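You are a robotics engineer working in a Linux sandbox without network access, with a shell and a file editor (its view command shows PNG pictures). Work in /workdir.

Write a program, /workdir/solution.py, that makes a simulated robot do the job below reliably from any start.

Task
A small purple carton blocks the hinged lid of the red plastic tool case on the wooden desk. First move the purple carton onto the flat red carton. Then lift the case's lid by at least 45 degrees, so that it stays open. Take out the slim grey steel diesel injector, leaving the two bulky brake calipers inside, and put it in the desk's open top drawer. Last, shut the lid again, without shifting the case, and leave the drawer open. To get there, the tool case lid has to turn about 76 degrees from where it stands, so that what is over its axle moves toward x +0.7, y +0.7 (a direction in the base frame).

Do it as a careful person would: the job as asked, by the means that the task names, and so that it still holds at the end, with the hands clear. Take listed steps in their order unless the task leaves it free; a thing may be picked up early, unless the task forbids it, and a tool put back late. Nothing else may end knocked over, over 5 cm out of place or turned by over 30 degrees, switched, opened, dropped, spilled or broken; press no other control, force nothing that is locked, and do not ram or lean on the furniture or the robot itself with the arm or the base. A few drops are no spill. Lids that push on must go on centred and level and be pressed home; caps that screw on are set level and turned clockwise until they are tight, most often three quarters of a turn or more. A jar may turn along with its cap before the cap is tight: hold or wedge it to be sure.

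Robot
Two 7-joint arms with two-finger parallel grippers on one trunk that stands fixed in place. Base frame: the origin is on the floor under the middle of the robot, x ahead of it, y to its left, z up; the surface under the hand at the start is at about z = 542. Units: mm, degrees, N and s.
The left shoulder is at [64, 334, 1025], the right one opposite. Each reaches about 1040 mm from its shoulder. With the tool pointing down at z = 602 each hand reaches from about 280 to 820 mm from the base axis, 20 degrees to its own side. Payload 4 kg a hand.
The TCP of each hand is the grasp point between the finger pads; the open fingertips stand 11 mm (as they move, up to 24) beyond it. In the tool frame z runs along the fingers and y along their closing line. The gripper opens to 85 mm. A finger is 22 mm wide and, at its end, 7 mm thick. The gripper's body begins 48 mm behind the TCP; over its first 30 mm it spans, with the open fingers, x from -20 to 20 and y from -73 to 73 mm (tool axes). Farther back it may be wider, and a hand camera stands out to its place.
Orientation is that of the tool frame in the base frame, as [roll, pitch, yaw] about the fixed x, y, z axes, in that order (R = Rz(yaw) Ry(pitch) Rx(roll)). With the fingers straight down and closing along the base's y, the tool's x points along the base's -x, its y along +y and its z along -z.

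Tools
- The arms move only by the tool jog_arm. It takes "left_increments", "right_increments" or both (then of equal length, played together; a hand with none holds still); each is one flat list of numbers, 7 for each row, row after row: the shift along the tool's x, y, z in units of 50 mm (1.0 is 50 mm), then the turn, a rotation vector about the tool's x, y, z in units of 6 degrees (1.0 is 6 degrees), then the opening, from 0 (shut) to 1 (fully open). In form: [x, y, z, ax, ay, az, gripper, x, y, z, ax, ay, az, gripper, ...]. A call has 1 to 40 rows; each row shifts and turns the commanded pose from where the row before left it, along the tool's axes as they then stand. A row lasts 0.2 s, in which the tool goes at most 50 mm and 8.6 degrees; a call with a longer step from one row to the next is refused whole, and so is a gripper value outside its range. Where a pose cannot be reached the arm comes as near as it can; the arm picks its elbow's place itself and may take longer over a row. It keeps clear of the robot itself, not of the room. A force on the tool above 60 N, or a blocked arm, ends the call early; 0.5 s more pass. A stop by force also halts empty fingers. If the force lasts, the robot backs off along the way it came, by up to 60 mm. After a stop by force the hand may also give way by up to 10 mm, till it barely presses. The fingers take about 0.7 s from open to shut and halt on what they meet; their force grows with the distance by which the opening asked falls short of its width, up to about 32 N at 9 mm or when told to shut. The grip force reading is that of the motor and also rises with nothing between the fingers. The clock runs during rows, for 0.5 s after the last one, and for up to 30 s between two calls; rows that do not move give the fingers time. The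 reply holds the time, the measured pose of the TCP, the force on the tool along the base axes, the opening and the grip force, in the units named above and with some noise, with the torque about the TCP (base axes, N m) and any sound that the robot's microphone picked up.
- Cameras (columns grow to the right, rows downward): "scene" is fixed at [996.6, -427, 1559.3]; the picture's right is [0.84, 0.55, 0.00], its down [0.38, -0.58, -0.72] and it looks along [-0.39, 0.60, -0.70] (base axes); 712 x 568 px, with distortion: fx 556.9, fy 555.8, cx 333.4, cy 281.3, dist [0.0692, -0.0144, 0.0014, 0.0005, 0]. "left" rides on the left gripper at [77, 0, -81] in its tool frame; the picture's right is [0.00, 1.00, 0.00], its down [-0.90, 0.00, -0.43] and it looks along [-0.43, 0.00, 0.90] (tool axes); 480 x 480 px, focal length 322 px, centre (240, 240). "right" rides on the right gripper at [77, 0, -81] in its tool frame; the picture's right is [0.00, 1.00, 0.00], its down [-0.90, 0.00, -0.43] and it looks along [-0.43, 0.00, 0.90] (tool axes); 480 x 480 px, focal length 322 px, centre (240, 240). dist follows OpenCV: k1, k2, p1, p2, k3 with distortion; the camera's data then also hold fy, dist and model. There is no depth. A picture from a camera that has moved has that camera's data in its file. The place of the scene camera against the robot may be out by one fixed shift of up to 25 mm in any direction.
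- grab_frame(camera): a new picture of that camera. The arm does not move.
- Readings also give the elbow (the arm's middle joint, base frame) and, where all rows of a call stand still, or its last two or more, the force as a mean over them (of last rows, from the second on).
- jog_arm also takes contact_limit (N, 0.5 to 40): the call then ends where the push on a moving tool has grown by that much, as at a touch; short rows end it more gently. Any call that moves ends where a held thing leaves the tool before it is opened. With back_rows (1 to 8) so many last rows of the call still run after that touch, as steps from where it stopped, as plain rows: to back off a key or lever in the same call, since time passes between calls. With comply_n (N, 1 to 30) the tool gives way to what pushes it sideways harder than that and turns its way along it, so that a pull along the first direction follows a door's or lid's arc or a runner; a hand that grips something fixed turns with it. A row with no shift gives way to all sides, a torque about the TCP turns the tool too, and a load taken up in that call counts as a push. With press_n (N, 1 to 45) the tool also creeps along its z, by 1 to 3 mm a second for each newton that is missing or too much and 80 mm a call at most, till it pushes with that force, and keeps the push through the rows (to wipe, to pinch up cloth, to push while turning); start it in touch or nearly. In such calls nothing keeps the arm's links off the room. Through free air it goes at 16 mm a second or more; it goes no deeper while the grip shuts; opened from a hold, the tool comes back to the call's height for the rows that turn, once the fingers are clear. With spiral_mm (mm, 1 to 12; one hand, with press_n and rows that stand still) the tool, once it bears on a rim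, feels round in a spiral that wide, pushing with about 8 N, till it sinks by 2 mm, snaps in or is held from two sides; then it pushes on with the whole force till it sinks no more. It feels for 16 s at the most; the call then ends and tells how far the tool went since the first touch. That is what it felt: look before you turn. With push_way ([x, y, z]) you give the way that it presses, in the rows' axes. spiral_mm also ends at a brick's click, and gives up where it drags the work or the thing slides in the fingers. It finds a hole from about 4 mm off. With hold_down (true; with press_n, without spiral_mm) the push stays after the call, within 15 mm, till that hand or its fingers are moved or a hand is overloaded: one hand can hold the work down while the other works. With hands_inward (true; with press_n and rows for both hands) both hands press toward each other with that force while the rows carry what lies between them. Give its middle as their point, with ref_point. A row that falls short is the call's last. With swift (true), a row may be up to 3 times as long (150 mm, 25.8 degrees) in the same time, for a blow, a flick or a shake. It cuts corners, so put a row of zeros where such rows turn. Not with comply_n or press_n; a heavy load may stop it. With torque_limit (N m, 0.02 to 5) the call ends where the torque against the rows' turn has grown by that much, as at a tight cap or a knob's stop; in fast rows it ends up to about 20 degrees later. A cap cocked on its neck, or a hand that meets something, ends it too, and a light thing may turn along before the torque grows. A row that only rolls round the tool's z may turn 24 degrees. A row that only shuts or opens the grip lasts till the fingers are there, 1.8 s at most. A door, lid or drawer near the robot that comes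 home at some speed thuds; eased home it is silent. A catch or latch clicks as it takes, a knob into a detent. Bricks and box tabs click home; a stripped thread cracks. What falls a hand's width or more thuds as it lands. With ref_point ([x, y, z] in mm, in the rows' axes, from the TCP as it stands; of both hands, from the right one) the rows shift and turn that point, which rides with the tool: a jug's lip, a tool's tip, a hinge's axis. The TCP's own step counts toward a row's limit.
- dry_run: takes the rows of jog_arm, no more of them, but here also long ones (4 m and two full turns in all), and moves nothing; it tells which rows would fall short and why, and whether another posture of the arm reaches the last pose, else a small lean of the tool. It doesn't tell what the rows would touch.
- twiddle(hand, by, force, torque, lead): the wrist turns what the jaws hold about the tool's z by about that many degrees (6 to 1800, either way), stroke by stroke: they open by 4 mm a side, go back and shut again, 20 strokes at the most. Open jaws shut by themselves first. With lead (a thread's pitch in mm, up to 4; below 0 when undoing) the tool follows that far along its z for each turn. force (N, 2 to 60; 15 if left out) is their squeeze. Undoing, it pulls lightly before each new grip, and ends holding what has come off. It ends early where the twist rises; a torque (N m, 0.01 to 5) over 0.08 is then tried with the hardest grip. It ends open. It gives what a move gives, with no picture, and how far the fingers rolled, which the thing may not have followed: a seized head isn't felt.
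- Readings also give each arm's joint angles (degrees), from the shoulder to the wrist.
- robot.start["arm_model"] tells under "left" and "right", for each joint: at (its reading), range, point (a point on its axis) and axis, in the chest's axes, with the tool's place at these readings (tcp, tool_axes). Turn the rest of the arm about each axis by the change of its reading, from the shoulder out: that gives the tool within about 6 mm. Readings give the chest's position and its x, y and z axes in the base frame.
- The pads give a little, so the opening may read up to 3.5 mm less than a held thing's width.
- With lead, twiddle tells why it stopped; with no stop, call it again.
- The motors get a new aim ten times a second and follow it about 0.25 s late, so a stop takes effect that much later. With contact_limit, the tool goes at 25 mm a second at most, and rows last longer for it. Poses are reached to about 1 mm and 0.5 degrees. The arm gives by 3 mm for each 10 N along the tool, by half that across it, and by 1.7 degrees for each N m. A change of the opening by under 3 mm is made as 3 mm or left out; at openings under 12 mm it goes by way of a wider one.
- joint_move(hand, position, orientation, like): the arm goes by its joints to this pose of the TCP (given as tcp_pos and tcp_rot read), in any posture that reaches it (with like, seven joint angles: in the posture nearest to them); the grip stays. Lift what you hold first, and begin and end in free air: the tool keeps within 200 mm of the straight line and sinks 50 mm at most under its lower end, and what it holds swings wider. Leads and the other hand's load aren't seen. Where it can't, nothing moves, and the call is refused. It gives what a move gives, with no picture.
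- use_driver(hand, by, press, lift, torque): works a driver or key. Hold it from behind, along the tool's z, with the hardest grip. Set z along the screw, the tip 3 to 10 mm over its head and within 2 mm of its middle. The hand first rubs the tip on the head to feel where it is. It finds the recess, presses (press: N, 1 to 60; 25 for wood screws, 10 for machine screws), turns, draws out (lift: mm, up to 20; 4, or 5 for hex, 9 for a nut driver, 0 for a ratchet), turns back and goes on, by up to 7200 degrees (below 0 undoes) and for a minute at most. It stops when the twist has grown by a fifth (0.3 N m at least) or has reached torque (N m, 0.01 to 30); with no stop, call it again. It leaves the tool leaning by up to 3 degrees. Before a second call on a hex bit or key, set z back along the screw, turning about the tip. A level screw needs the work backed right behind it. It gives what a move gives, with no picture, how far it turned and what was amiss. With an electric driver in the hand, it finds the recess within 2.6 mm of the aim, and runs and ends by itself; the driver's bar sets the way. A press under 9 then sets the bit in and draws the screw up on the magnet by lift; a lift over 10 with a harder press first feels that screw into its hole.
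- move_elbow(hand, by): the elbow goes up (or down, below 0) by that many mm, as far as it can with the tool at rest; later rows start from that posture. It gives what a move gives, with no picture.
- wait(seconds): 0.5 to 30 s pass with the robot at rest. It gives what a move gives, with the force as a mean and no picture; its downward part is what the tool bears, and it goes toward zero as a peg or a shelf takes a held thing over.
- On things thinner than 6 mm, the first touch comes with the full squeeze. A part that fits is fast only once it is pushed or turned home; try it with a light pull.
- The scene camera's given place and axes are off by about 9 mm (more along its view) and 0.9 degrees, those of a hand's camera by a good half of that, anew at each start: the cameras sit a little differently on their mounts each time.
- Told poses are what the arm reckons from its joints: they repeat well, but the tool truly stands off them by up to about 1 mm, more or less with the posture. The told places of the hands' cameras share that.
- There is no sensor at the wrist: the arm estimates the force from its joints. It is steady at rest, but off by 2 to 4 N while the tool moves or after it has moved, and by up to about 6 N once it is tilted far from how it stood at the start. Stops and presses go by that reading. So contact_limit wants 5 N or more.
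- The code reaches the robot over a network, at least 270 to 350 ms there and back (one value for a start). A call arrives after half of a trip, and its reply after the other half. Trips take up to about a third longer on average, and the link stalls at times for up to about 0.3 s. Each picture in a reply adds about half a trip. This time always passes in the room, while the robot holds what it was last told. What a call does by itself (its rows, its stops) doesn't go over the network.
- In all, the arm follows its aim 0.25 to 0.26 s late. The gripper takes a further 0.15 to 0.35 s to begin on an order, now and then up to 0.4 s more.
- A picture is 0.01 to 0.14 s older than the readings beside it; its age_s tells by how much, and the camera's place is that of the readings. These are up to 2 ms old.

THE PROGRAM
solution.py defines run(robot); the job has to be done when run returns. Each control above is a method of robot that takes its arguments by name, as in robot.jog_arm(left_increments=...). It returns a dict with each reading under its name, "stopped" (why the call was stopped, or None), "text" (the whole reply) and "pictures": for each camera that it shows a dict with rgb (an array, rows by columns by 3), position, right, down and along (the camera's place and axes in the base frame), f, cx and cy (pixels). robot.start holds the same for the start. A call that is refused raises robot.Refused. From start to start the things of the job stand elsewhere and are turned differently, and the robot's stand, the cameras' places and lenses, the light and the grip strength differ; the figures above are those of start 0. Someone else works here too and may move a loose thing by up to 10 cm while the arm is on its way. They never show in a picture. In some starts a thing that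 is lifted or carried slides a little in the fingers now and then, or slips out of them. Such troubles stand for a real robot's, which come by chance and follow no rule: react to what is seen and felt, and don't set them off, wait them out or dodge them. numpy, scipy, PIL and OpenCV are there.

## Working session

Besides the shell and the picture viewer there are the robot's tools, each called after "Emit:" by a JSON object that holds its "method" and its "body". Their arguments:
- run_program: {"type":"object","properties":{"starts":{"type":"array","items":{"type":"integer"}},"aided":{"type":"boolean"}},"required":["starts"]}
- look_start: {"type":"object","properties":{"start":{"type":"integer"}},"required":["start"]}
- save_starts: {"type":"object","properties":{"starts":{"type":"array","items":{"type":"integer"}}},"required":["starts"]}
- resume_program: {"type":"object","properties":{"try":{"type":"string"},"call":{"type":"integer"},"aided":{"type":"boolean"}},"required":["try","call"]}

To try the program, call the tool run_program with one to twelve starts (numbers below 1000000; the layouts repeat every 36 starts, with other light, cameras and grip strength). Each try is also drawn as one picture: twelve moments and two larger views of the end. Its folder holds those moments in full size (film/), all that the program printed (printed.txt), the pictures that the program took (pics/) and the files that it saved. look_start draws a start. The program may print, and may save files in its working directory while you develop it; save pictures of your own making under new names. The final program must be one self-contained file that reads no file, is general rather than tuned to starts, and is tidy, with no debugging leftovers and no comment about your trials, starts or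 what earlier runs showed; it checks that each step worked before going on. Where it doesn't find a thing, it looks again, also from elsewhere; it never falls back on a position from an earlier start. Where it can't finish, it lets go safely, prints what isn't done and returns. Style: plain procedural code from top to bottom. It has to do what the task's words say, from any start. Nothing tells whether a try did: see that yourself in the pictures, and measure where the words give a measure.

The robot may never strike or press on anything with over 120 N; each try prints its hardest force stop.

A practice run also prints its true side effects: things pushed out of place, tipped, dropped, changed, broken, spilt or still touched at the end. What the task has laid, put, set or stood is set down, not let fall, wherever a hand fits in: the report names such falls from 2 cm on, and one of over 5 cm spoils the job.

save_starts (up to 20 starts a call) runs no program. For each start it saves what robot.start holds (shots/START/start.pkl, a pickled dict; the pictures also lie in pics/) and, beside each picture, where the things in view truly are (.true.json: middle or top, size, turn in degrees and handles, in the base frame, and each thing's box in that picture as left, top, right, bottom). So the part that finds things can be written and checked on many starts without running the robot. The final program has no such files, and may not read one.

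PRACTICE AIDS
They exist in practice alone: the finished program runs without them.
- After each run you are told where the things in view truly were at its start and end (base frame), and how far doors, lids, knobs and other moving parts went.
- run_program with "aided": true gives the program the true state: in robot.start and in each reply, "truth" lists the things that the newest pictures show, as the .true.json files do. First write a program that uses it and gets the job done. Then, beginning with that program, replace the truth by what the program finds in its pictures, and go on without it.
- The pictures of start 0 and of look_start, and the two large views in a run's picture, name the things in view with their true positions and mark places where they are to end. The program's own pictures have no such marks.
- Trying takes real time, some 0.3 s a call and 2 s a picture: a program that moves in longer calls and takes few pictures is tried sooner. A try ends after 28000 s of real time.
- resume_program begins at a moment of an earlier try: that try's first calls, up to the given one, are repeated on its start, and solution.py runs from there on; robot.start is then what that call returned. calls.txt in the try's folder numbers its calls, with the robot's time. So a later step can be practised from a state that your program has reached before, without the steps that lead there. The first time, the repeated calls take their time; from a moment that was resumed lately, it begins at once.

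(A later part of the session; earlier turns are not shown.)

```bash
cd /workdir && cat build.sh && wc -l src/* && cat src/p0_head.py src/p1_motion.py
```

```text
#!/bin/bash
# build.sh stub|real|final
cd /workdir
case $1 in
 stub) cat src/p0_head.py src/p1_motion.py src/p2_stub.py src/p3_task.py src/p9_debug.py > solution.py;;
 real) cat src/p0_head.py src/p1_motion.py src/p2_vision.py src/p3_task.py src/p9_debug.py > solution.py;;
 final) cat src/p0_head.py src/p1_motion.py src/p2_vision.py src/p3_task.py > solution.py;;
esac
python3 -m py_compile solution.py && wc -l solution.py
   49 src/p0_head.py
  360 src/p1_motion.py
   30 src/p2_stub.py
  399 src/p2_vision.py
  471 src/p3_task.py
   62 src/p9_debug.py
 1371 total
"""Clear the tool case's lid, open it, put the injector in the drawer and shut the lid again.

Lengths are in mm and angles in degrees. A pose is a pair (position, axes as columns) in the base
frame; a box is a triple (centre, axes, half sizes).
"""
from functools import cache
from itertools import islice, product
from types import SimpleNamespace

import cv2
import numpy as np
from scipy.ndimage import map_coordinates
from scipy.optimize import minimize
from scipy.spatial.transform import Rotation

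HANDS = ("right", "left")
X, Y, UP = np.eye(3)

# Robot.
UPPER_ARM, FOREARM, WRIST_TO_TCP = 420.8, 314.4, 309.5
JOINT_LOW = np.array([-168, -120, -168, 14, -168, -112, -168])
JOINT_HIGH = np.array([168, 120, 168, 141, 168, 112, 168])
MOUNT_PLAY = np.array([2.5, 2.5, 5.0, 0.3, 0.3, 0.3])  # How far a hand camera may sit off its told pose.
WIDE = 85.0
JAW_DEPTH = 25.0  # What reaches farther behind the TCP is caught by the fingers' links.

# Desk. Its frame lies under the top's front left corner, x toward the wall and y to the left.
DESK_TOP, DESK_THICKNESS, DESK_DEPTH, DESK_WIDTH = 740.0, 25.0, 515.0, 1100.0
DRAWER_FLOOR, DRAWER_RIM, DRAWER_FRONT_TOP = 542.0, 697.0, 712.0
DRAWER_LEFT, DRAWER_RIGHT = -47.0, -423.0

# Tool case. Its frame lies in the middle of the hinge, with the desk's sense of axes.
HINGE_HEIGHT, CASE_DEPTH, CASE_HALF_WIDTH, CASE_FLOOR = 799.0, 251.0, 150.0, 745.0
CASE_CORNER, CASE_FILLET = 20.0, 7.0
LID_THICKNESS, LIP_UNDERSIDE, LIP_LENGTH = 40.0, 22.0, 14.0
LID_TOP = HINGE_HEIGHT + LID_THICKNESS
LID_OPEN = 76.0

# Loose things.
PURPLE_SIZE, RED_SIZE = np.array([80.0, 50.0, 50.0]), np.array([100.0, 100.0, 35.0])
CALIPER_PARTS = ((-73, -30, 0), (73, 30, 14)), ((-61, -42, 0), (61, 42, 24)), ((-42, -44, 0), (42, 44, 70))
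INJECTOR_SIZE = np.array([80.0, 25.0, 25.0])
INJECTOR_PROFILE = (8, 13.0), (27, 11.0), (40, 6.0)  # Distance from its middle, radius.


class Unfinished(Exception):
    """A step of the job cannot be completed."""


# ---------------------------------------------------------------- geometry

def unit(vector):
    return vector / np.linalg.norm(vector)


def turn(axis, angle):
    return cv2.Rodrigues(axis * np.radians(angle))[0]


def turn_between(first, second):
    """The rotation vector (radians, in the first axes) that leads to the second axes."""
    return Rotation.from_matrix(first.T @ second).as_rotvec()


def bearing(vector):
    return np.degrees(np.arctan2(vector[1], vector[0]))


def wrapped(angle, period=360.0):
    return (angle + period / 2) % period - period / 2


def tool_axes(heading, tilt):
    """Fingers tilted from straight down toward the heading, with the camera on the upper side."""
    return turn(UP, heading) @ turn(Y, -tilt) @ turn(X, 180.0)


def shifted(pose, up=0.0, back=0.0):
    """A tool pose, raised and drawn back along its fingers."""
    return pose[0] + up * UP - back * pose[1][:, 2], pose[1]


def placed(pose, points):
    return pose[0] + np.asarray(points, float) @ pose[1].T


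def local(pose, points):
    return (points - pose[0]) @ pose[1]


def box_in(pose, low, high):
    low, high = np.array(low, float), np.array(high, float)
    return placed(pose, (low + high) / 2), pose[1], (high - low) / 2


def top_of(box):
    return box[0] + np.abs(box[1][2]) @ box[2] * UP


def foot_of(box):
    return 2 * box[0] - top_of(box)


def stepped(poses, step, turn_step):
    """Poses at short intervals along the straight lines through the given ones."""
    result = [poses[0]]
    for (start, axes), (end, end_axes) in zip(poses, poses[1:]):
        rotation = np.degrees(turn_between(axes, end_axes))
        count = int(np.ceil(max(np.linalg.norm(end - start) / step, np.linalg.norm(rotation) / turn_step, 1)))
        for part in np.arange(1, count + 1) / count:
            result.append((start + part * (end - start), axes @ turn(rotation, part)))
    return result


def lid_pose(case, angle):
    return case[0], case[1] @ turn(Y, angle)


# ---------------------------------------------------------------- what is in the way

def shell_boxes(pose, rim, bottom):
    """The four walls and the bottom of one half of the case."""
    low, high, side = min(rim, bottom), max(rim, bottom), CASE_HALF_WIDTH
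    plate = sorted((bottom, bottom + 5 * np.sign(rim - bottom)))
    return [box_in(pose, (-CASE_DEPTH, -side, plate[0]), (0, side, plate[1])),
            box_in(pose, (-CASE_DEPTH, -side, low), (5 - CASE_DEPTH, side, high)),
            box_in(pose, (-6, -side, low), (0, side, high)),
            box_in(pose, (-CASE_DEPTH, -side, low), (0, 5 - side, high)),
            box_in(pose, (-CASE_DEPTH, side - 5, low), (0, side, high))]


def handle_box(case):
    return box_in(case, (-CASE_DEPTH - 47, -68, -22), (-CASE_DEPTH, 68, -7))


def obstacles(job, without=()):
    """Boxes to keep out of, as stacked arrays; the parts named in `without` are left out."""
    desk, front, lid = job.desk, -job.drawer_out, lid_pose(job.case, job.lid)
    parts = {
        "desk": [box_in(desk, (0, -DESK_WIDTH, DRAWER_RIM), (DESK_DEPTH, 0, DESK_TOP))],
        "wall": [box_in(desk, (DESK_DEPTH - 20, -2000, 0), (900, 2000, 2500))],
        "shelves": [box_in(desk, (55, 50, 0), (DESK_DEPTH, 1500, 2500))],
        "bottles": [box_in(desk, (20, -DESK_WIDTH, DESK_TOP), (DESK_DEPTH, -690, 1025))],
        "drawer": [box_in(desk, (front - 24, DRAWER_RIGHT - 30, 500), (front, DRAWER_LEFT + 30, DRAWER_FRONT_TOP)),
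                   box_in(desk, (front, DRAWER_LEFT, 500), (200, DRAWER_LEFT + 20, DRAWER_RIM)),
                   box_in(desk, (front, DRAWER_RIGHT - 20, 500), (200, DRAWER_RIGHT, DRAWER_RIM))],
        "case": shell_boxes(job.case, 1, DESK_TOP - HINGE_HEIGHT) + [handle_box(job.case)],
        "lid": shell_boxes(lid, 1, LID_THICKNESS)
               + [box_in(lid, (-CASE_DEPTH - LIP_LENGTH, -45, LIP_UNDERSIDE), (-CASE_DEPTH, 45, LIP_UNDERSIDE + 6))],
        "calipers": job.calipers,
        "purple": [job.purple] if job.purple else [],
        "red": [job.red] if job.red else [],
    }
    boxes = [box for name, part in parts.items() if name not in without for box in part]
    return tuple(np.array(column) for column in zip(*boxes))


def clearance(centres, radii, boxes):
    """The smallest gap between any of the balls and any of the boxes."""
    middles, axes, halves = boxes
    outside = np.abs((centres - middles[:, None]) @ axes) - halves[:, None]
    return (np.linalg.norm(np.maximum(outside, 0), axis=2) - radii).min()


def fingertip_reach(opening):
    """How far the fingertips stand beyond the TCP."""
    return 24.0 - 13.0 * (opening / WIDE) ** 2.5


@cache
def hand_balls(opening):
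    """Centres (tool frame) and radii of balls that cover the gripper and its camera."""
    tip, pad, spread = fingertip_reach(opening), opening / 2, opening / WIDE
    knuckle, crank = np.array([7, pad + 23, tip - 50, 9]), np.array([4, 52 + 7 * spread, -63 - 24 * spread, 14])
    finger = [(7.5, pad + 3.5, tip - 3.5, 3.6), (7, pad + 4.5, tip - 13, 5), (7, pad + 7, tip - 25, 7),
              (6, pad + 12, tip - 37, 9), (13, pad + 7, tip - 45, 8), (11, pad * 0.6 + 10, tip - 62, 10),
              knuckle, (knuckle + crank) / 2, crank, (0, 18, -68, 22)]
    balls = [np.multiply(ball, (x, y, 1, 1)) for ball, x, y in product(finger, (-1, 1), (-1, 1))]
    balls += [(0, 0, -112, 42), (0, 0, -165, 46), (77, 0, -95, 34), (55, 28, -150, 28), (55, -28, -150, 28)]
    return np.array(balls)[:, :3], np.array(balls)[:, 3]


# ---------------------------------------------------------------- arm model and planning

def arm_state(job, hand, joints):
    """The tool's pose, and the joints' points and axes, at these joint angles."""
    model = job.arms[hand]
    offset, rotation = job.chest
    points, axes = [], []
    for point, axis, angle in zip(model["point"], model["axis"], joints - model["at"]):
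        points.append(offset + rotation @ point)
        axes.append(rotation @ axis)
        step = turn(axis, angle)
        offset, rotation = offset + rotation @ (point - step @ point), rotation @ step
    return (offset + rotation @ model["tcp"], rotation @ model["tool_axes"].T), np.array(points), np.array(axes)


def shoulder(job, hand):
    return placed(job.chest, job.arms[hand]["point"][1])


def solve(job, hand, joints, pose):
    """The nearest joint angles that reach the pose, or None if they lie out of range."""
    for _ in range(12):
        (position, axes), points, joint_axes = arm_state(job, hand, joints)
        error = np.r_[pose[0] - position, 300 * axes @ turn_between(axes, pose[1])]
        if np.linalg.norm(error) < 1.0:
            return joints if np.all((JOINT_LOW < joints) & (joints < JOINT_HIGH)) else None
        jacobian = np.vstack([np.cross(joint_axes, position - points).T, 300 * joint_axes.T])
        joints = joints + np.degrees(jacobian.T @ np.linalg.solve(jacobian @ jacobian.T + 100 * np.eye(6), error))
    return None


def twist_bend_twist(rotation):
    """Both sets of angles about z, y and z again that make up a rotation."""
    first = bearing(rotation[:, 2])
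    bend = np.degrees(np.arccos(np.clip(rotation[2, 2], -1, 1)))
    last = bearing((turn(Y, -bend) @ turn(UP, -first) @ rotation)[:, 0])
    return (first, bend, last), (wrapped(first + 180), -bend, wrapped(last + 180))


def mirrored(hand, angles):
    """Joint readings from angles counted about the axes of an arm that points straight up."""
    return np.array(angles) * ([1, 1, -1, 1, -1, 1, -1] if hand == "right" else [-1, 1, 1, 1, 1, 1, 1])


def posture(job, hand, pose, swivel):
    """Joint angles for a pose, with the elbow swung this far from straight up, or None."""
    to_wrist = shifted(pose, back=WRIST_TO_TCP)[0] - shoulder(job, hand)
    span = np.linalg.norm(to_wrist)
    if not UPPER_ARM - FOREARM < span < UPPER_ARM + FOREARM:
        return None
    elbow = np.degrees(np.arccos((span ** 2 - UPPER_ARM ** 2 - FOREARM ** 2) / (2 * UPPER_ARM * FOREARM)))
    lean = np.degrees(np.arccos(to_wrist[2] / span) - np.arcsin(FOREARM * np.sin(np.radians(elbow)) / span))
    upper = turn(to_wrist / span, swivel) @ turn(UP, bearing(to_wrist)) @ turn(Y, lean)
    wrist = (upper @ turn(Y, elbow)).T @ pose[1] @ turn(UP, 180.0)
    angles = [*min(twist_bend_twist(upper), key=lambda three: abs(three[2])), elbow,
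              *min(twist_bend_twist(wrist), key=lambda three: abs(three[0]) + abs(three[2]) / 2)]
    return solve(job, hand, mirrored(hand, angles), pose)


def arm_clearance(job, hand, joints, opening, boxes):
    pose, points, _ = arm_state(job, hand, joints)
    centres, radii = hand_balls(opening)
    links = np.vstack([np.linspace(points[a], points[b], count) for a, b, count in ((1, 3, 9), (3, 5, 7), (5, 6, 3))])
    return clearance(np.vstack([placed(pose, centres), links]), np.r_[radii, [58] * 16, [46] * 3], boxes)


def rest_posture(job, hand):
    """Folded up high over its own shoulder, out of the other arm's way and clear of the shelves."""
    ahead, boxes = bearing(job.case[0] - shoulder(job, hand)), obstacles(job)
    postures = [mirrored(hand, [ahead - aside, -22.0, 0, 75, 0, 100, 0]) for aside in (0, 10, 20, 30)]
    return max(postures, key=lambda joints: min(arm_clearance(job, hand, joints, WIDE, boxes), 60.0))


def rehearse(job, plan, boxes):
    """Follow a plan in the model. The last joint angles, or None if the arm can't or would hit."""
    joints = plan.first
    for pose in stepped(plan.poses, 20.0, 8.0):
        joints = solve(job, plan.hand, joints, pose)
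        if joints is None or arm_clearance(job, plan.hand, joints, plan.opening, boxes) < 1.0:
            return None
    return joints


def route_to(job, hand, goal):
    """Postures that lead through free air to the goal posture, or None."""
    boxes, start, rest = obstacles(job), joints_now(job, hand), rest_posture(job, hand)
    opening = job.opening[hand]
    margin = min(25.0, *(arm_clearance(job, hand, joints, opening, boxes) - 2 for joints in (start, goal)))
    detours = [[], [(start + goal + rest) / 3], [(start + rest) / 2, (goal + rest) / 2], [rest]]
    for size, joint, sign in product((15, 35), np.eye(7)[[0, 1, 3, 5]], (-1, 1)):
        detours += [[stop + sign * size * joint for stop in detour] for detour in detours[1:3]]
    for detour in detours:
        stops = detour + [goal]
        way = np.vstack([np.linspace(a, b, 2 + int(np.abs(b - a).max() / 3)) for a, b in zip([start] + stops, stops)])
        if all(arm_clearance(job, hand, joints, opening, boxes) >= margin for joints in way):
            return stops
    return None


def option(cost, hand, poses, opening=WIDE, **details):
    return SimpleNamespace(cost=cost, hand=hand, poses=poses, opening=opening, **details)


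def workable(job, options, without=(), joints=None):
    """Yield the options that the arm can follow, the easiest and roomiest first.

    They are followed from the given joint angles, or else from a posture chosen for their first pose.
    """
    boxes, ranked = obstacles(job, without), []
    for plan in options:
        wrists = np.array([shifted(pose, back=WRIST_TO_TCP)[0] for pose in plan.poses])
        span = np.linalg.norm(wrists - shoulder(job, plan.hand), axis=1).max()
        if span > UPPER_ARM + FOREARM - 4:
            continue
        centres, radii = hand_balls(plan.opening)
        gap = min(clearance(placed(pose, centres), radii, boxes) for pose in plan.poses)
        if gap >= 1.0:
            ranked.append((plan.cost + max(span - 690, 0) / 2 + 3 * max(12 - gap, 0), plan))
    ranked = [plan for _, plan in sorted(ranked, key=lambda entry: entry[0])[:200]]
    for swivels, plan in product([(0, 30, -30), (60, -60, 90, -90)] if joints is None else [(None,)], ranked):
        for swivel in swivels:
            plan.first = joints if swivel is None else posture(job, plan.hand, plan.poses[0], swivel)
            if plan.first is None:
                continue
            plan.last = rehearse(job, plan, boxes)
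            if plan.last is not None and (swivel is None or route_to(job, plan.hand, plan.first)):
                yield plan
                break


def best(job, options, without=(), joints=None):
    return next(workable(job, options, without, joints), None)


# ---------------------------------------------------------------- moving

def joints_now(job, hand):
    return np.array(job.now[hand + "_joint angles"], float)


def pose_now(job, hand):
    axes = Rotation.from_euler("xyz", job.now[hand + "_tcp_rot"], degrees=True).as_matrix()
    return np.array(job.now[hand + "_tcp_pos"], float), axes


def send_rows(job, hand, rows, **limits):
    """Play rows of six numbers with the hand's present opening. True if they were cut short."""
    for first in range(0, len(rows), 40):
        flat = [float(number) for row in rows[first:first + 40] for number in (*row, job.opening[hand] / WIDE)]
        job.now = job.robot.jog_arm(**{hand + "_increments": flat}, **limits)
        if job.now["stopped"]:
            return True
    return False


def move(job, hand, poses, step=35.0, **limits):
    """Go in straight lines through the poses, `step` mm a row. True if the move was cut short."""
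    way = stepped([pose_now(job, hand)] + list(poses), step, 7.0)
    rows = [np.r_[local(a, b[0]) / 50, np.degrees(turn_between(a[1], b[1])) / 6] for a, b in zip(way, way[1:])]
    return send_rows(job, hand, rows, **limits)


def feel(job, hand, pose, force=6.0):
    """Creep toward a pose. True if something was touched on the way."""
    return move(job, hand, [pose], step=1.5, contact_limit=force)


def set_grip(job, hand, opening):
    if opening != job.opening[hand]:
        job.opening[hand] = opening
        send_rows(job, hand, np.zeros((2, 6)))


def travel(job, hand, goal):
    """Take the empty hand to a posture by its joints."""
    stops = route_to(job, hand, goal)
    if stops is None:
        raise Unfinished(f"the {hand} arm has no free way")
    for stop in stops:
        start = joints_now(job, hand)
        if np.abs(stop - start).max() < 1.0:
            continue
        for joints in np.linspace(start, stop, 2 + int(np.abs(stop - start)[:6].max() / 60))[1:]:
            position, axes = arm_state(job, hand, joints)[0]
            job.now = job.robot.joint_move(
                hand=hand, position=position.tolist(), like=joints.tolist(),
                orientation=Rotation.from_matrix(axes).as_euler("xyz", degrees=True).tolist())
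            if job.now["stopped"]:
                raise Unfinished(f"the {hand} arm was stopped on its way")


def rest(job, hand):
    if hand not in job.resting:
        travel(job, hand, rest_posture(job, hand))
        job.resting.add(hand)


def begin(job, plan):
    """Put the other arm away and bring the plan's hand to its first pose."""
    for hand in HANDS:
        if hand != plan.hand:
            rest(job, hand)
    job.resting.discard(plan.hand)
    travel(job, plan.hand, plan.first)
    set_grip(job, plan.hand, plan.opening)


def change_cost(job, hand):
    """What speaks against calling a resting arm to work."""
    return (10.0 if hand in job.resting else 0.0) + (0.0 if hand in job.mounts else 10.0)


def look_at(job, target, distance, slant=20.0, aside=0.0):
    """Take a hand picture of a point, from about this distance, slant and angle off the desk's front."""
    options = []
    for hand, off, view, scale in product(job.mounts or HANDS, range(-80, 61, 20), range(-10, 71, 10), (1.0, 1.25, 1.5)):
        axes = tool_axes(bearing(job.desk[1][:, 0]) + off, view + 17.0)
        position = target - axes @ ([76.0, 0.0, -81.0] + scale * distance * turn(Y, -17.0)[:, 2])
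        cost = change_cost(job, hand) + abs(off - aside) / 3 + abs(view - slant) + 60 * (scale - 1)
        options.append(option(cost, hand, [(position, axes), shifted((position, axes), up=-25.0, back=-10.0)]))
    plan = best(job, options)
    if plan is None:
        raise Unfinished("no hand camera can be brought into place")
    begin(job, plan)
    return picture(job, plan.hand)
```

```bash
cd /workdir && cat src/p2_vision.py
```

```text
# ---------------------------------------------------------------- pictures

def mounted(pose, mount):
    """A camera's told pose, corrected by a shift and a turn in its own axes."""
    return placed(pose, mount[:3]), pose[1] @ turn(mount[3:], 1.0)


def project(view, points, pose=None):
    """The pixels of those points that lie in front of the camera."""
    ahead = local(pose or view.pose, points)
    ahead = ahead[ahead[:, 2] > 20.0]
    return view.centre + view.focal * ahead[:, :2] / ahead[:, 2:]


def on_level(view, mask, height):
    """Where the rays through a mask's pixels come down to a height."""
    rays = view.rays[mask] @ view.pose[1].T
    return view.pose[0] + rays * (height - view.pose[0][2]) / np.minimum(rays[:, 2:], -0.05)


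def disc(radius):
    return cv2.getStructuringElement(cv2.MORPH_ELLIPSE, (2 * int(radius) + 1,) * 2)


def grown(mask, radius):
    return cv2.dilate(mask.astype(np.uint8), disc(radius)) > 0


def blobs(mask, least):
    """The connected parts of a mask with at least so many pixels, the largest first."""
    solid = cv2.morphologyEx(mask.astype(np.uint8), cv2.MORPH_OPEN, disc(1))
    _, labels, stats, _ = cv2.connectedComponentsWithStats(solid)
    areas = stats[1:, cv2.CC_STAT_AREA]
    return [labels == 1 + index for index in np.argsort(-areas) if areas[index] >= least]


def filled(view, pixels):
    mask = np.zeros(view.rays.shape[:2], np.uint8)
    if len(pixels):
        cv2.fillConvexPoly(mask, cv2.convexHull(np.round(pixels).astype(np.int32)), 1)
    return mask > 0


def silhouette(view, *shapes):
    """The mask of the pixels covered by convex shapes, each given as points."""
    return np.any([filled(view, project(view, points)) for points in shapes], 0)


def make_view(job, hand, shot):
    """A hand camera's picture, sorted into masks by colour; `hidden` is what the fingers cover."""
    rgb = cv2.GaussianBlur(shot["rgb"].astype(np.float32), (0, 0), 0.7)
    hue, saturation, value = cv2.split(cv2.cvtColor(rgb, cv2.COLOR_RGB2HSV))
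    hue = wrapped(hue)
    told = np.array(shot["position"], float), np.column_stack([shot["right"], shot["down"], shot["along"]])
    view = SimpleNamespace(rgb=rgb, told=told, pose=mounted(told, job.mounts.get(hand, np.zeros(6))),
                           focal=shot["f"], centre=np.array([shot["cx"], shot["cy"]]) - 0.5)
    rays = np.dstack([*(np.indices(hue.shape)[::-1] - view.centre[:, None, None]), np.full(hue.shape, view.focal)])
    view.rays = rays / np.linalg.norm(rays, axis=2, keepdims=True)

    view.hidden = np.zeros(hue.shape, bool)
    centres, radii = hand_balls(round(job.now[hand + "_opening"]))
    for centre, radius in zip(local(view.pose, placed(pose_now(job, hand), centres)), radii):
        if centre[2] > radius:
            view.hidden |= centre @ centre - (view.rays @ centre) ** 2 < (radius + 5.0) ** 2
    view.hidden &= grown(saturation * value < 45, 3)

    view.red = (hue > -25) & (hue < 11) & (saturation > 0.4) & (value > 25)
    view.brown = (hue >= 11) & (hue < 26) & (saturation > 0.5) & (value > 15)
    view.wood = (hue >= 26) & (hue < 65) & (saturation > 0.25) & (value > 0.5 * np.percentile(value, 95))
    view.glare = (saturation < 0.25) & (value > 0.9 * np.percentile(value, 95))
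    tinted = (hue > -118) & (hue < -30) & (saturation > 0.35) & (value > 20) & ~view.hidden
    purple = [part for part in blobs(tinted, 60) if (part & (hue < -70) & (value > 50)).sum() > 40]
    view.purple = filled(view, np.argwhere(np.any(purple, 0))[:, ::-1])
    return view


def picture(job, hand):
    return make_view(job, hand, job.robot.grab_frame(camera=hand)["pictures"][hand])


# ---------------------------------------------------------------- fitting outlines

def clue(view, inside, outside, unknown=False):
    """+1 where a pixel shows the thing, -1 where it shows something behind it, else 0."""
    return (inside.astype(np.float32) - outside) * ~(view.hidden | unknown)


def enclosed(sums, pixels):
    """The sum of a clue within the convex outline of the pixels, from its running sums along the rows."""
    if len(pixels) < 3:
        return 0.0
    hull = pixels[cv2.convexHull(pixels.astype(np.float32), returnPoints=False)[:, 0]]
    top = hull[:, 1].argmin()
    hull = np.vstack([hull[top:], hull[:top + 1]])
    bottom = hull[:, 1].argmax()
    levels = np.clip(hull[:, 1], 0, len(sums) - 1)
    levels = np.sort(np.r_[levels, np.ceil(levels[0]):levels[bottom]])
    rows = (levels[1:] + levels[:-1]) / 2
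    right, left = (map_coordinates(sums, [rows, np.interp(rows, side[:, 1], side[:, 0]) - 0.5], order=1, mode="nearest")
                   for side in (hull[:bottom + 1], hull[bottom:][::-1]))
    return np.diff(levels) @ (right - left)


def fit(clues, outlines, guesses, doubt=lambda numbers: 0.0, tries=3):
    """The numbers whose outlines, one for each clue, enclose the most: first by area, then by the edges alone."""
    def loss(numbers, sums):
        return (doubt(numbers) - sum(map(enclosed, sums, outlines(numbers)))) / 100

    for maps in (clues, [one * (grown(one > 0, 5) & grown(one < 0, 5)) for one in clues]):
        sums = [cv2.GaussianBlur(one, (0, 0), 1.0).cumsum(1, dtype=float) for one in maps]
        guesses = sorted(guesses, key=lambda guess: loss(np.array(guess, float), sums))[:tries]
        results = [minimize(loss, guess, (sums,), "L-BFGS-B", options={"eps": 0.01, "ftol": 1e-9, "maxiter": 80}) for guess in guesses]
        guesses = [min(results, key=lambda result: result.fun).x]
    return guesses[0]


def agreement(view, hints, *shapes):
    """From 0 to 1: how well the shapes' silhouette matches a clue, within it and just around it."""
    mask = silhouette(view, *shapes)
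    around = grown(mask, 2 + min(np.sqrt(mask.sum()) / 6, 15)) & ~mask
    hits, misses = hints[mask].clip(0).sum(), (-hints[mask]).clip(0).sum() + hints[around].clip(0).sum()
    return hits / max(hits + misses, mask.sum() / 6, 1)


def corners(box, count=2):
    """A box's corners, or a lattice of more points through it."""
    return placed(box, box[2] * (np.indices((count,) * 3).reshape(3, -1).T * 2 / (count - 1) - 1))


def level_pose(numbers, height):
    return np.array([numbers[0], numbers[1], height]), turn(UP, numbers[2])


@cache
def shell_points(bottom):
    """Points on one half of the case, with its rounded corners and edges."""
    points = []
    for quarter, sweep, bend in product(range(4), range(0, 91, 18), (None, 0, 30, 60, 90)):
        outward = turn(UP, 90 * quarter + sweep)[:, 0]
        middle = np.sign(turn(UP, 90 * quarter + 45)[:, 0]) * (CASE_DEPTH / 2 - CASE_CORNER, CASE_HALF_WIDTH - CASE_CORNER, 0)
        inset, drop = (0, abs(bottom)) if bend is None else CASE_FILLET * (1 - turn(UP, bend)[:2, 0])
        points.append(middle + (CASE_CORNER - inset) * outward + (-CASE_DEPTH / 2, 0, bottom - drop * np.sign(bottom)))
    return np.array(points)


def case_halves(case, angle):
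    return placed(case, shell_points(DESK_TOP - HINGE_HEIGHT)), placed(lid_pose(case, angle), shell_points(LID_THICKNESS))


# ---------------------------------------------------------------- seeing the desk and the case

def desk_points(desk):
    return corners(box_in(desk, (0, -DESK_WIDTH, DESK_TOP - DESK_THICKNESS), (DESK_DEPTH, 0, DESK_TOP)), 7)


def see_desk(job, views):
    """The desk's frame, or None. What the views leave open stays as it was known."""
    def outlines(numbers):
        return [project(view, desk_points(level_pose(numbers, 0.0))) for view in views]

    def doubt(numbers):
        return np.sum((numbers[:2] - job.desk[0][:2]) ** 2) if job.desk else 0.0

    clues = [clue(view, view.wood, ~view.wood, view.red | view.purple | view.glare) for view in views]
    guesses = [(*job.desk[0][:2], bearing(job.desk[1][:, 0]))] if job.desk else []
    for view in views:
        for blob, yaw in product(blobs(view.wood, 1000)[:2], range(-90, 91, 15)):
            spread = on_level(view, blob, DESK_TOP) @ turn(UP, yaw)
            corner = turn(UP, yaw) @ (spread[:, 0].min(), spread[:, 1].max(), 0)
            guesses.append((corner[0], corner[1], yaw))
    if not guesses:
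        return None
    desk = level_pose(fit(clues, outlines, guesses, doubt), 0.0)
    return desk if max(agreement(view, one, desk_points(desk)) for view, one in zip(views, clues)) > 0.55 else None


def see_drawer(job, views):
    """How far the drawer stands out, or None."""
    def points(out):
        return corners(box_in(job.desk, (-out - 20, DRAWER_RIGHT - 8, DRAWER_FLOOR), (0, DRAWER_LEFT + 8, DRAWER_FRONT_TOP)))

    clues = [clue(view, view.brown, ~view.brown, view.red | view.wood) for view in views]
    out, = fit(clues, lambda out: [project(view, points(*out)) for view in views], np.arange(100.0, 400.0, 10.0)[:, None])
    return out if max(agreement(view, one, points(out)) for view, one in zip(views, clues)) > 0.55 else None


def case_clue(view):
    return clue(view, view.red, ~view.red, grown(view.purple, 3))


def see_case(job, views):
    """The frame of the shut case, or None."""
    def halves(numbers):
        return np.vstack(case_halves(level_pose(numbers, HINGE_HEIGHT), 0.0))

    clues, yaw = [case_clue(view) for view in views], bearing(job.desk[1][:, 0])
    guesses = [(*placed(job.desk, (x, y, 0))[:2], yaw) for x, y in product(range(250, 520, 40), range(-950, -140, 40))]
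    numbers = fit(clues, lambda numbers: [project(view, halves(numbers)) for view in views], guesses)
    match = max(agreement(view, one, halves(numbers)) for view, one in zip(views, clues))
    return level_pose(numbers, HINGE_HEIGHT) if match > 0.7 else None


def fit_mount(job, hand, views):
    """Fit the camera's mount and the case's place to views of the case. True if they all match."""
    def outlines(numbers):
        halves = case_halves(level_pose(numbers, HINGE_HEIGHT), job.lid)
        return [project(view, half, mounted(view.told, numbers[3:] * MOUNT_PLAY)) for half in halves for view in views]

    clues = [case_clue(view) for view in views]
    guess = np.r_[job.case[0][:2], bearing(job.case[1][:, 0]), np.zeros(6)]
    numbers = fit(2 * clues, outlines, [guess], lambda numbers: 10 * numbers[3:] @ numbers[3:])
    case, mount = level_pose(numbers, HINGE_HEIGHT), numbers[3:] * MOUNT_PLAY
    for view, one in zip(views, clues):
        view.pose = mounted(view.told, mount)
        if agreement(view, one, *case_halves(case, job.lid)) < (0.65 if job.lid else 0.85):
            return False
    job.case, job.mounts[hand] = case, mount
    return True


def see_lid(job, view):
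    """The lid's angle, or None."""
    def lid(numbers):
        return case_halves(job.case, numbers[0])[1]

    hints = case_clue(view) * ~silhouette(view, case_halves(job.case, 0.0)[0])
    numbers = fit([hints], lambda numbers: [project(view, lid(numbers))], [[angle] for angle in range(0, 120, 3)])
    return max(numbers[0], 0.0) if agreement(view, hints, lid(numbers)) > 0.6 else None


# ---------------------------------------------------------------- seeing loose things

def see_carton(view, hints, halves, floor):
    """The box on this floor, with one of these half sizes, that matches a clue best, or None."""
    def match(half):
        def box(numbers):
            return *level_pose(numbers, floor + half[2]), half

        middles = [on_level(view, part, floor + half[2]).mean(0) for part in parts]
        guesses = [(x, y, yaw) for (x, y, _), yaw in product(middles, range(0, 180, 20))]
        found = box(fit([hints], lambda numbers: [project(view, corners(box(numbers)))], guesses))
        return agreement(view, hints, corners(found)), found

    parts = blobs(hints > 0, 100)[:8]
    return max([(0.6, None)] + [match(half) for half in halves if parts], key=lambda entry: entry[0])[1]


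def see_purple(job, view, near=None):
    """The purple carton, on the lid, the red carton or the desk, or None. `near` tells which way up it is."""
    if view.purple.sum() < 300:
        return None
    floor = DESK_TOP
    lid = box_in(job.case, (-CASE_DEPTH, -CASE_HALF_WIDTH, 0), (0, CASE_HALF_WIDTH, LID_THICKNESS))
    for support in (job.red, lid):
        middle = on_level(view, view.purple, top_of(support)[2] + 0.7 * PURPLE_SIZE[2]).mean(0)
        if np.all(np.abs(local(support, middle))[:2] < support[2][:2]):
            floor = top_of(support)[2]
    spread = on_level(view, view.purple, floor + PURPLE_SIZE[2])
    printed_sides = silhouette(view, np.vstack([spread, spread - 0.8 * PURPLE_SIZE[2] * UP]))
    halves = [near[2]] if near else [PURPLE_SIZE / 2, PURPLE_SIZE[::-1] / 2]
    return see_carton(view, clue(view, view.purple, ~printed_sides), halves, floor)


def red_clue(job, view):
    covered = silhouette(view, corners(handle_box(job.case)), *case_halves(job.case, job.lid)) | view.purple
    on_desk = silhouette(view, desk_points(job.desk), desk_points(job.desk) + RED_SIZE[2] * UP)
    return clue(view, view.red & on_desk, view.wood | ~on_desk, grown(covered, 4))


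def see_red(job, view):
    """The flat red carton, or None."""
    return see_carton(view, red_clue(job, view), [RED_SIZE / 2], DESK_TOP)


def red_in_place(job, view):
    """Whether what shows of the red carton past the held purple one fits the place where it was last seen."""
    hints, mask = red_clue(job, view), silhouette(view, corners(job.red))
    misses = (hints[~grown(~mask, 8)] < 0).sum() + (hints[~grown(mask, 8)] > 0).sum()
    return misses < 0.05 * mask.sum() + (hints[mask] > 0).sum() / 2


def case_opening(job, view):
    return silhouette(view, corners(box_in(job.case, (7 - CASE_DEPTH, 7 - CASE_HALF_WIDTH, 0), (-7, CASE_HALF_WIDTH - 7, 0)), 5))


def see_calipers(job, view):
    """Boxes around the two bulky dark things in the open case."""
    def parts(numbers):
        return [box_in(level_pose(numbers, CASE_FLOOR), *part) for part in CALIPER_PARTS]

    def outlines(numbers):
        return [project(view, np.vstack([corners(part) for part in parts(numbers)]))]

    opening, yaw, boxes = case_opening(job, view), bearing(job.case[1][:, 0]), []
    guesses = [(*placed(job.case, (x, y, 0))[:2], yaw + swing)
               for x, y, swing in product(range(-200, -49, 25), range(-100, 101, 25), range(0, 180, 45))]
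    grey = view.rgb[..., 0] < 1.5 * view.rgb[..., 1] + 4
    hints = clue(view, grey, ~grey / 2, ~opening)
    for _ in range(2):
        numbers = fit([hints], outlines, guesses, tries=6)
        hints[filled(view, *outlines(numbers))] = -0.5
        boxes += parts(numbers)
    return boxes


def dull_clue(view, floor):
    """Positive for small things that have less colour than the floor around them, which lies at this height."""
    chroma = cv2.GaussianBlur(view.rgb[..., 0] - view.rgb[..., 2], (0, 0), 0.8)
    width = int(45.0 * view.focal / max(view.pose[0][2] - floor - 40.0, 80.0))
    ground = cv2.morphologyEx(chroma, cv2.MORPH_CLOSE, np.ones((width | 1,) * 2, np.uint8))
    return np.clip(2.75 - 5 * chroma / np.maximum(ground, 1), -1, 1) * ((ground > 10) & ~view.hidden)


def drawer_floor(job, view):
    """The mask of the drawer's floor as far as it shows."""
    floor, rim = (corners(box_in(job.desk, (-job.drawer_out, DRAWER_RIGHT, height), (150, DRAWER_LEFT, height)), 5)
                  for height in (DRAWER_FLOOR + 20, DRAWER_RIM))
    return silhouette(view, floor) & silhouette(view, rim) & ~grown(silhouette(view, desk_points(job.desk)), 4)


def injector_clue(job, view, floor):
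    """The clue to the injector on one of the floors: in the case, on the desk or in the drawer."""
    if floor == CASE_FLOOR:
        clear = case_opening(job, view)
    elif floor == DESK_TOP:
        clear = silhouette(view, desk_points(job.desk)) & ~silhouette(view, *case_halves(job.case, job.lid))
    else:
        clear = drawer_floor(job, view)
    hints = dull_clue(view, floor) * clear
    others = job.calipers if floor == CASE_FLOOR else [handle_box(job.case), job.red, job.purple]
    hints[grown(silhouette(view, *map(corners, others)), 4) & (hints > 0)] = 0.0
    for part in blobs(hints > 0, 30):
        (red, green, blue), ground = view.rgb[part].mean(0), view.rgb[grown(part, 8) & ~grown(part, 2)].mean(0)
        if blue * ground[0] < red * (ground[2] + 0.03 * ground[0]) or green > 1.3 * red or red > 0.85 * ground[0]:
            hints[part] = -1.0
    return np.where(hints == 0, np.float32(-0.2), hints)


def injector_box(numbers, floor):
    """The injector resting on the floor, from its place, the bearing of its length and its tilt from upright."""
    axes = turn(UP, numbers[2]) @ turn(Y, numbers[3] - 90.0)
    height = max(along * abs(axes[2, 0]) + radius * abs(axes[2, 2]) for along, radius in INJECTOR_PROFILE)
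    return np.array([numbers[0], numbers[1], floor + height]), axes, INJECTOR_SIZE / 2


@cache
def injector_points():
    return np.array([(sign * along, *(radius * turn(UP, angle)[:2, 0]))
                     for (along, radius), sign, angle in product(INJECTOR_PROFILE, (-1, 1), range(0, 360, 30))])


def see_injector(job, views, floor):
    """The injector, standing, lying or leaning on this floor, or None."""
    def shape(numbers):
        return placed(injector_box(numbers, floor), injector_points())

    clues, guesses = [injector_clue(job, view, floor) for view in views], []
    stances = [(0, 0)] + list(product(range(0, 360, 20), (45, 70, 90)))
    for view, hints in zip(views, clues):
        for part, stance in product(blobs(hints > 0, 60)[:6], stances):
            middle = on_level(view, part, injector_box((0, 0, *stance), floor)[0][2]).mean(0)
            guesses.append((middle[0], middle[1], *stance))
    if not guesses:
        return None
    numbers = fit(clues, lambda numbers: [project(view, shape(numbers)) for view in views], guesses, tries=6)
    matches = [agreement(view, hints, shape(numbers)) for view, hints in zip(views, clues)]
    return injector_box(numbers, floor) if max(matches) > 0.7 and min(matches) > 0.45 else None


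def floor_under(job, point):
    x, y, _ = local(job.case, point)
    if point[2] < DRAWER_RIM:
        return DRAWER_FLOOR
    return CASE_FLOOR if -CASE_DEPTH < x < 0 and abs(y) < CASE_HALF_WIDTH else DESK_TOP


def follow_injector(job, view, near):
    """The injector in a close view, if it is still turned as it was, or None."""
    def shape(shift):
        return placed(near, injector_points()) + (*shift, 0)

    hints = injector_clue(job, view, floor_under(job, near[0]))
    shift = fit([hints], lambda shift: [project(view, shape(shift))], [(0, 0)], lambda shift: shift @ shift)
    return (near[0] + (*shift, 0), *near[1:]) if agreement(view, hints, shape(shift)) > 0.55 else None


def see_drawer_room(job, view):
    """Spots on the drawer's floor, each with its distance from the nearest wall or thing."""
    coloured = view.rgb[..., 1] > view.rgb[..., 0]
    taken = on_level(view, drawer_floor(job, view) & ((dull_clue(view, DRAWER_FLOOR) > 0.3) | coloured), DRAWER_FLOOR)
    room = []
    for x, y in product(np.arange(40 - job.drawer_out, 0, 20), np.arange(DRAWER_RIGHT + 40, DRAWER_LEFT - 39, 20)):
        spot = placed(job.desk, (x, y, DRAWER_FLOOR))
        walls = min(x + job.drawer_out, y - DRAWER_RIGHT, DRAWER_LEFT - y)
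        gaps = np.r_[np.linalg.norm(taken - spot, axis=1), [walls] * 20]
        room.append((spot, np.sort(gaps)[19]))
    return sorted(room, key=lambda entry: -entry[1])[:40]
```

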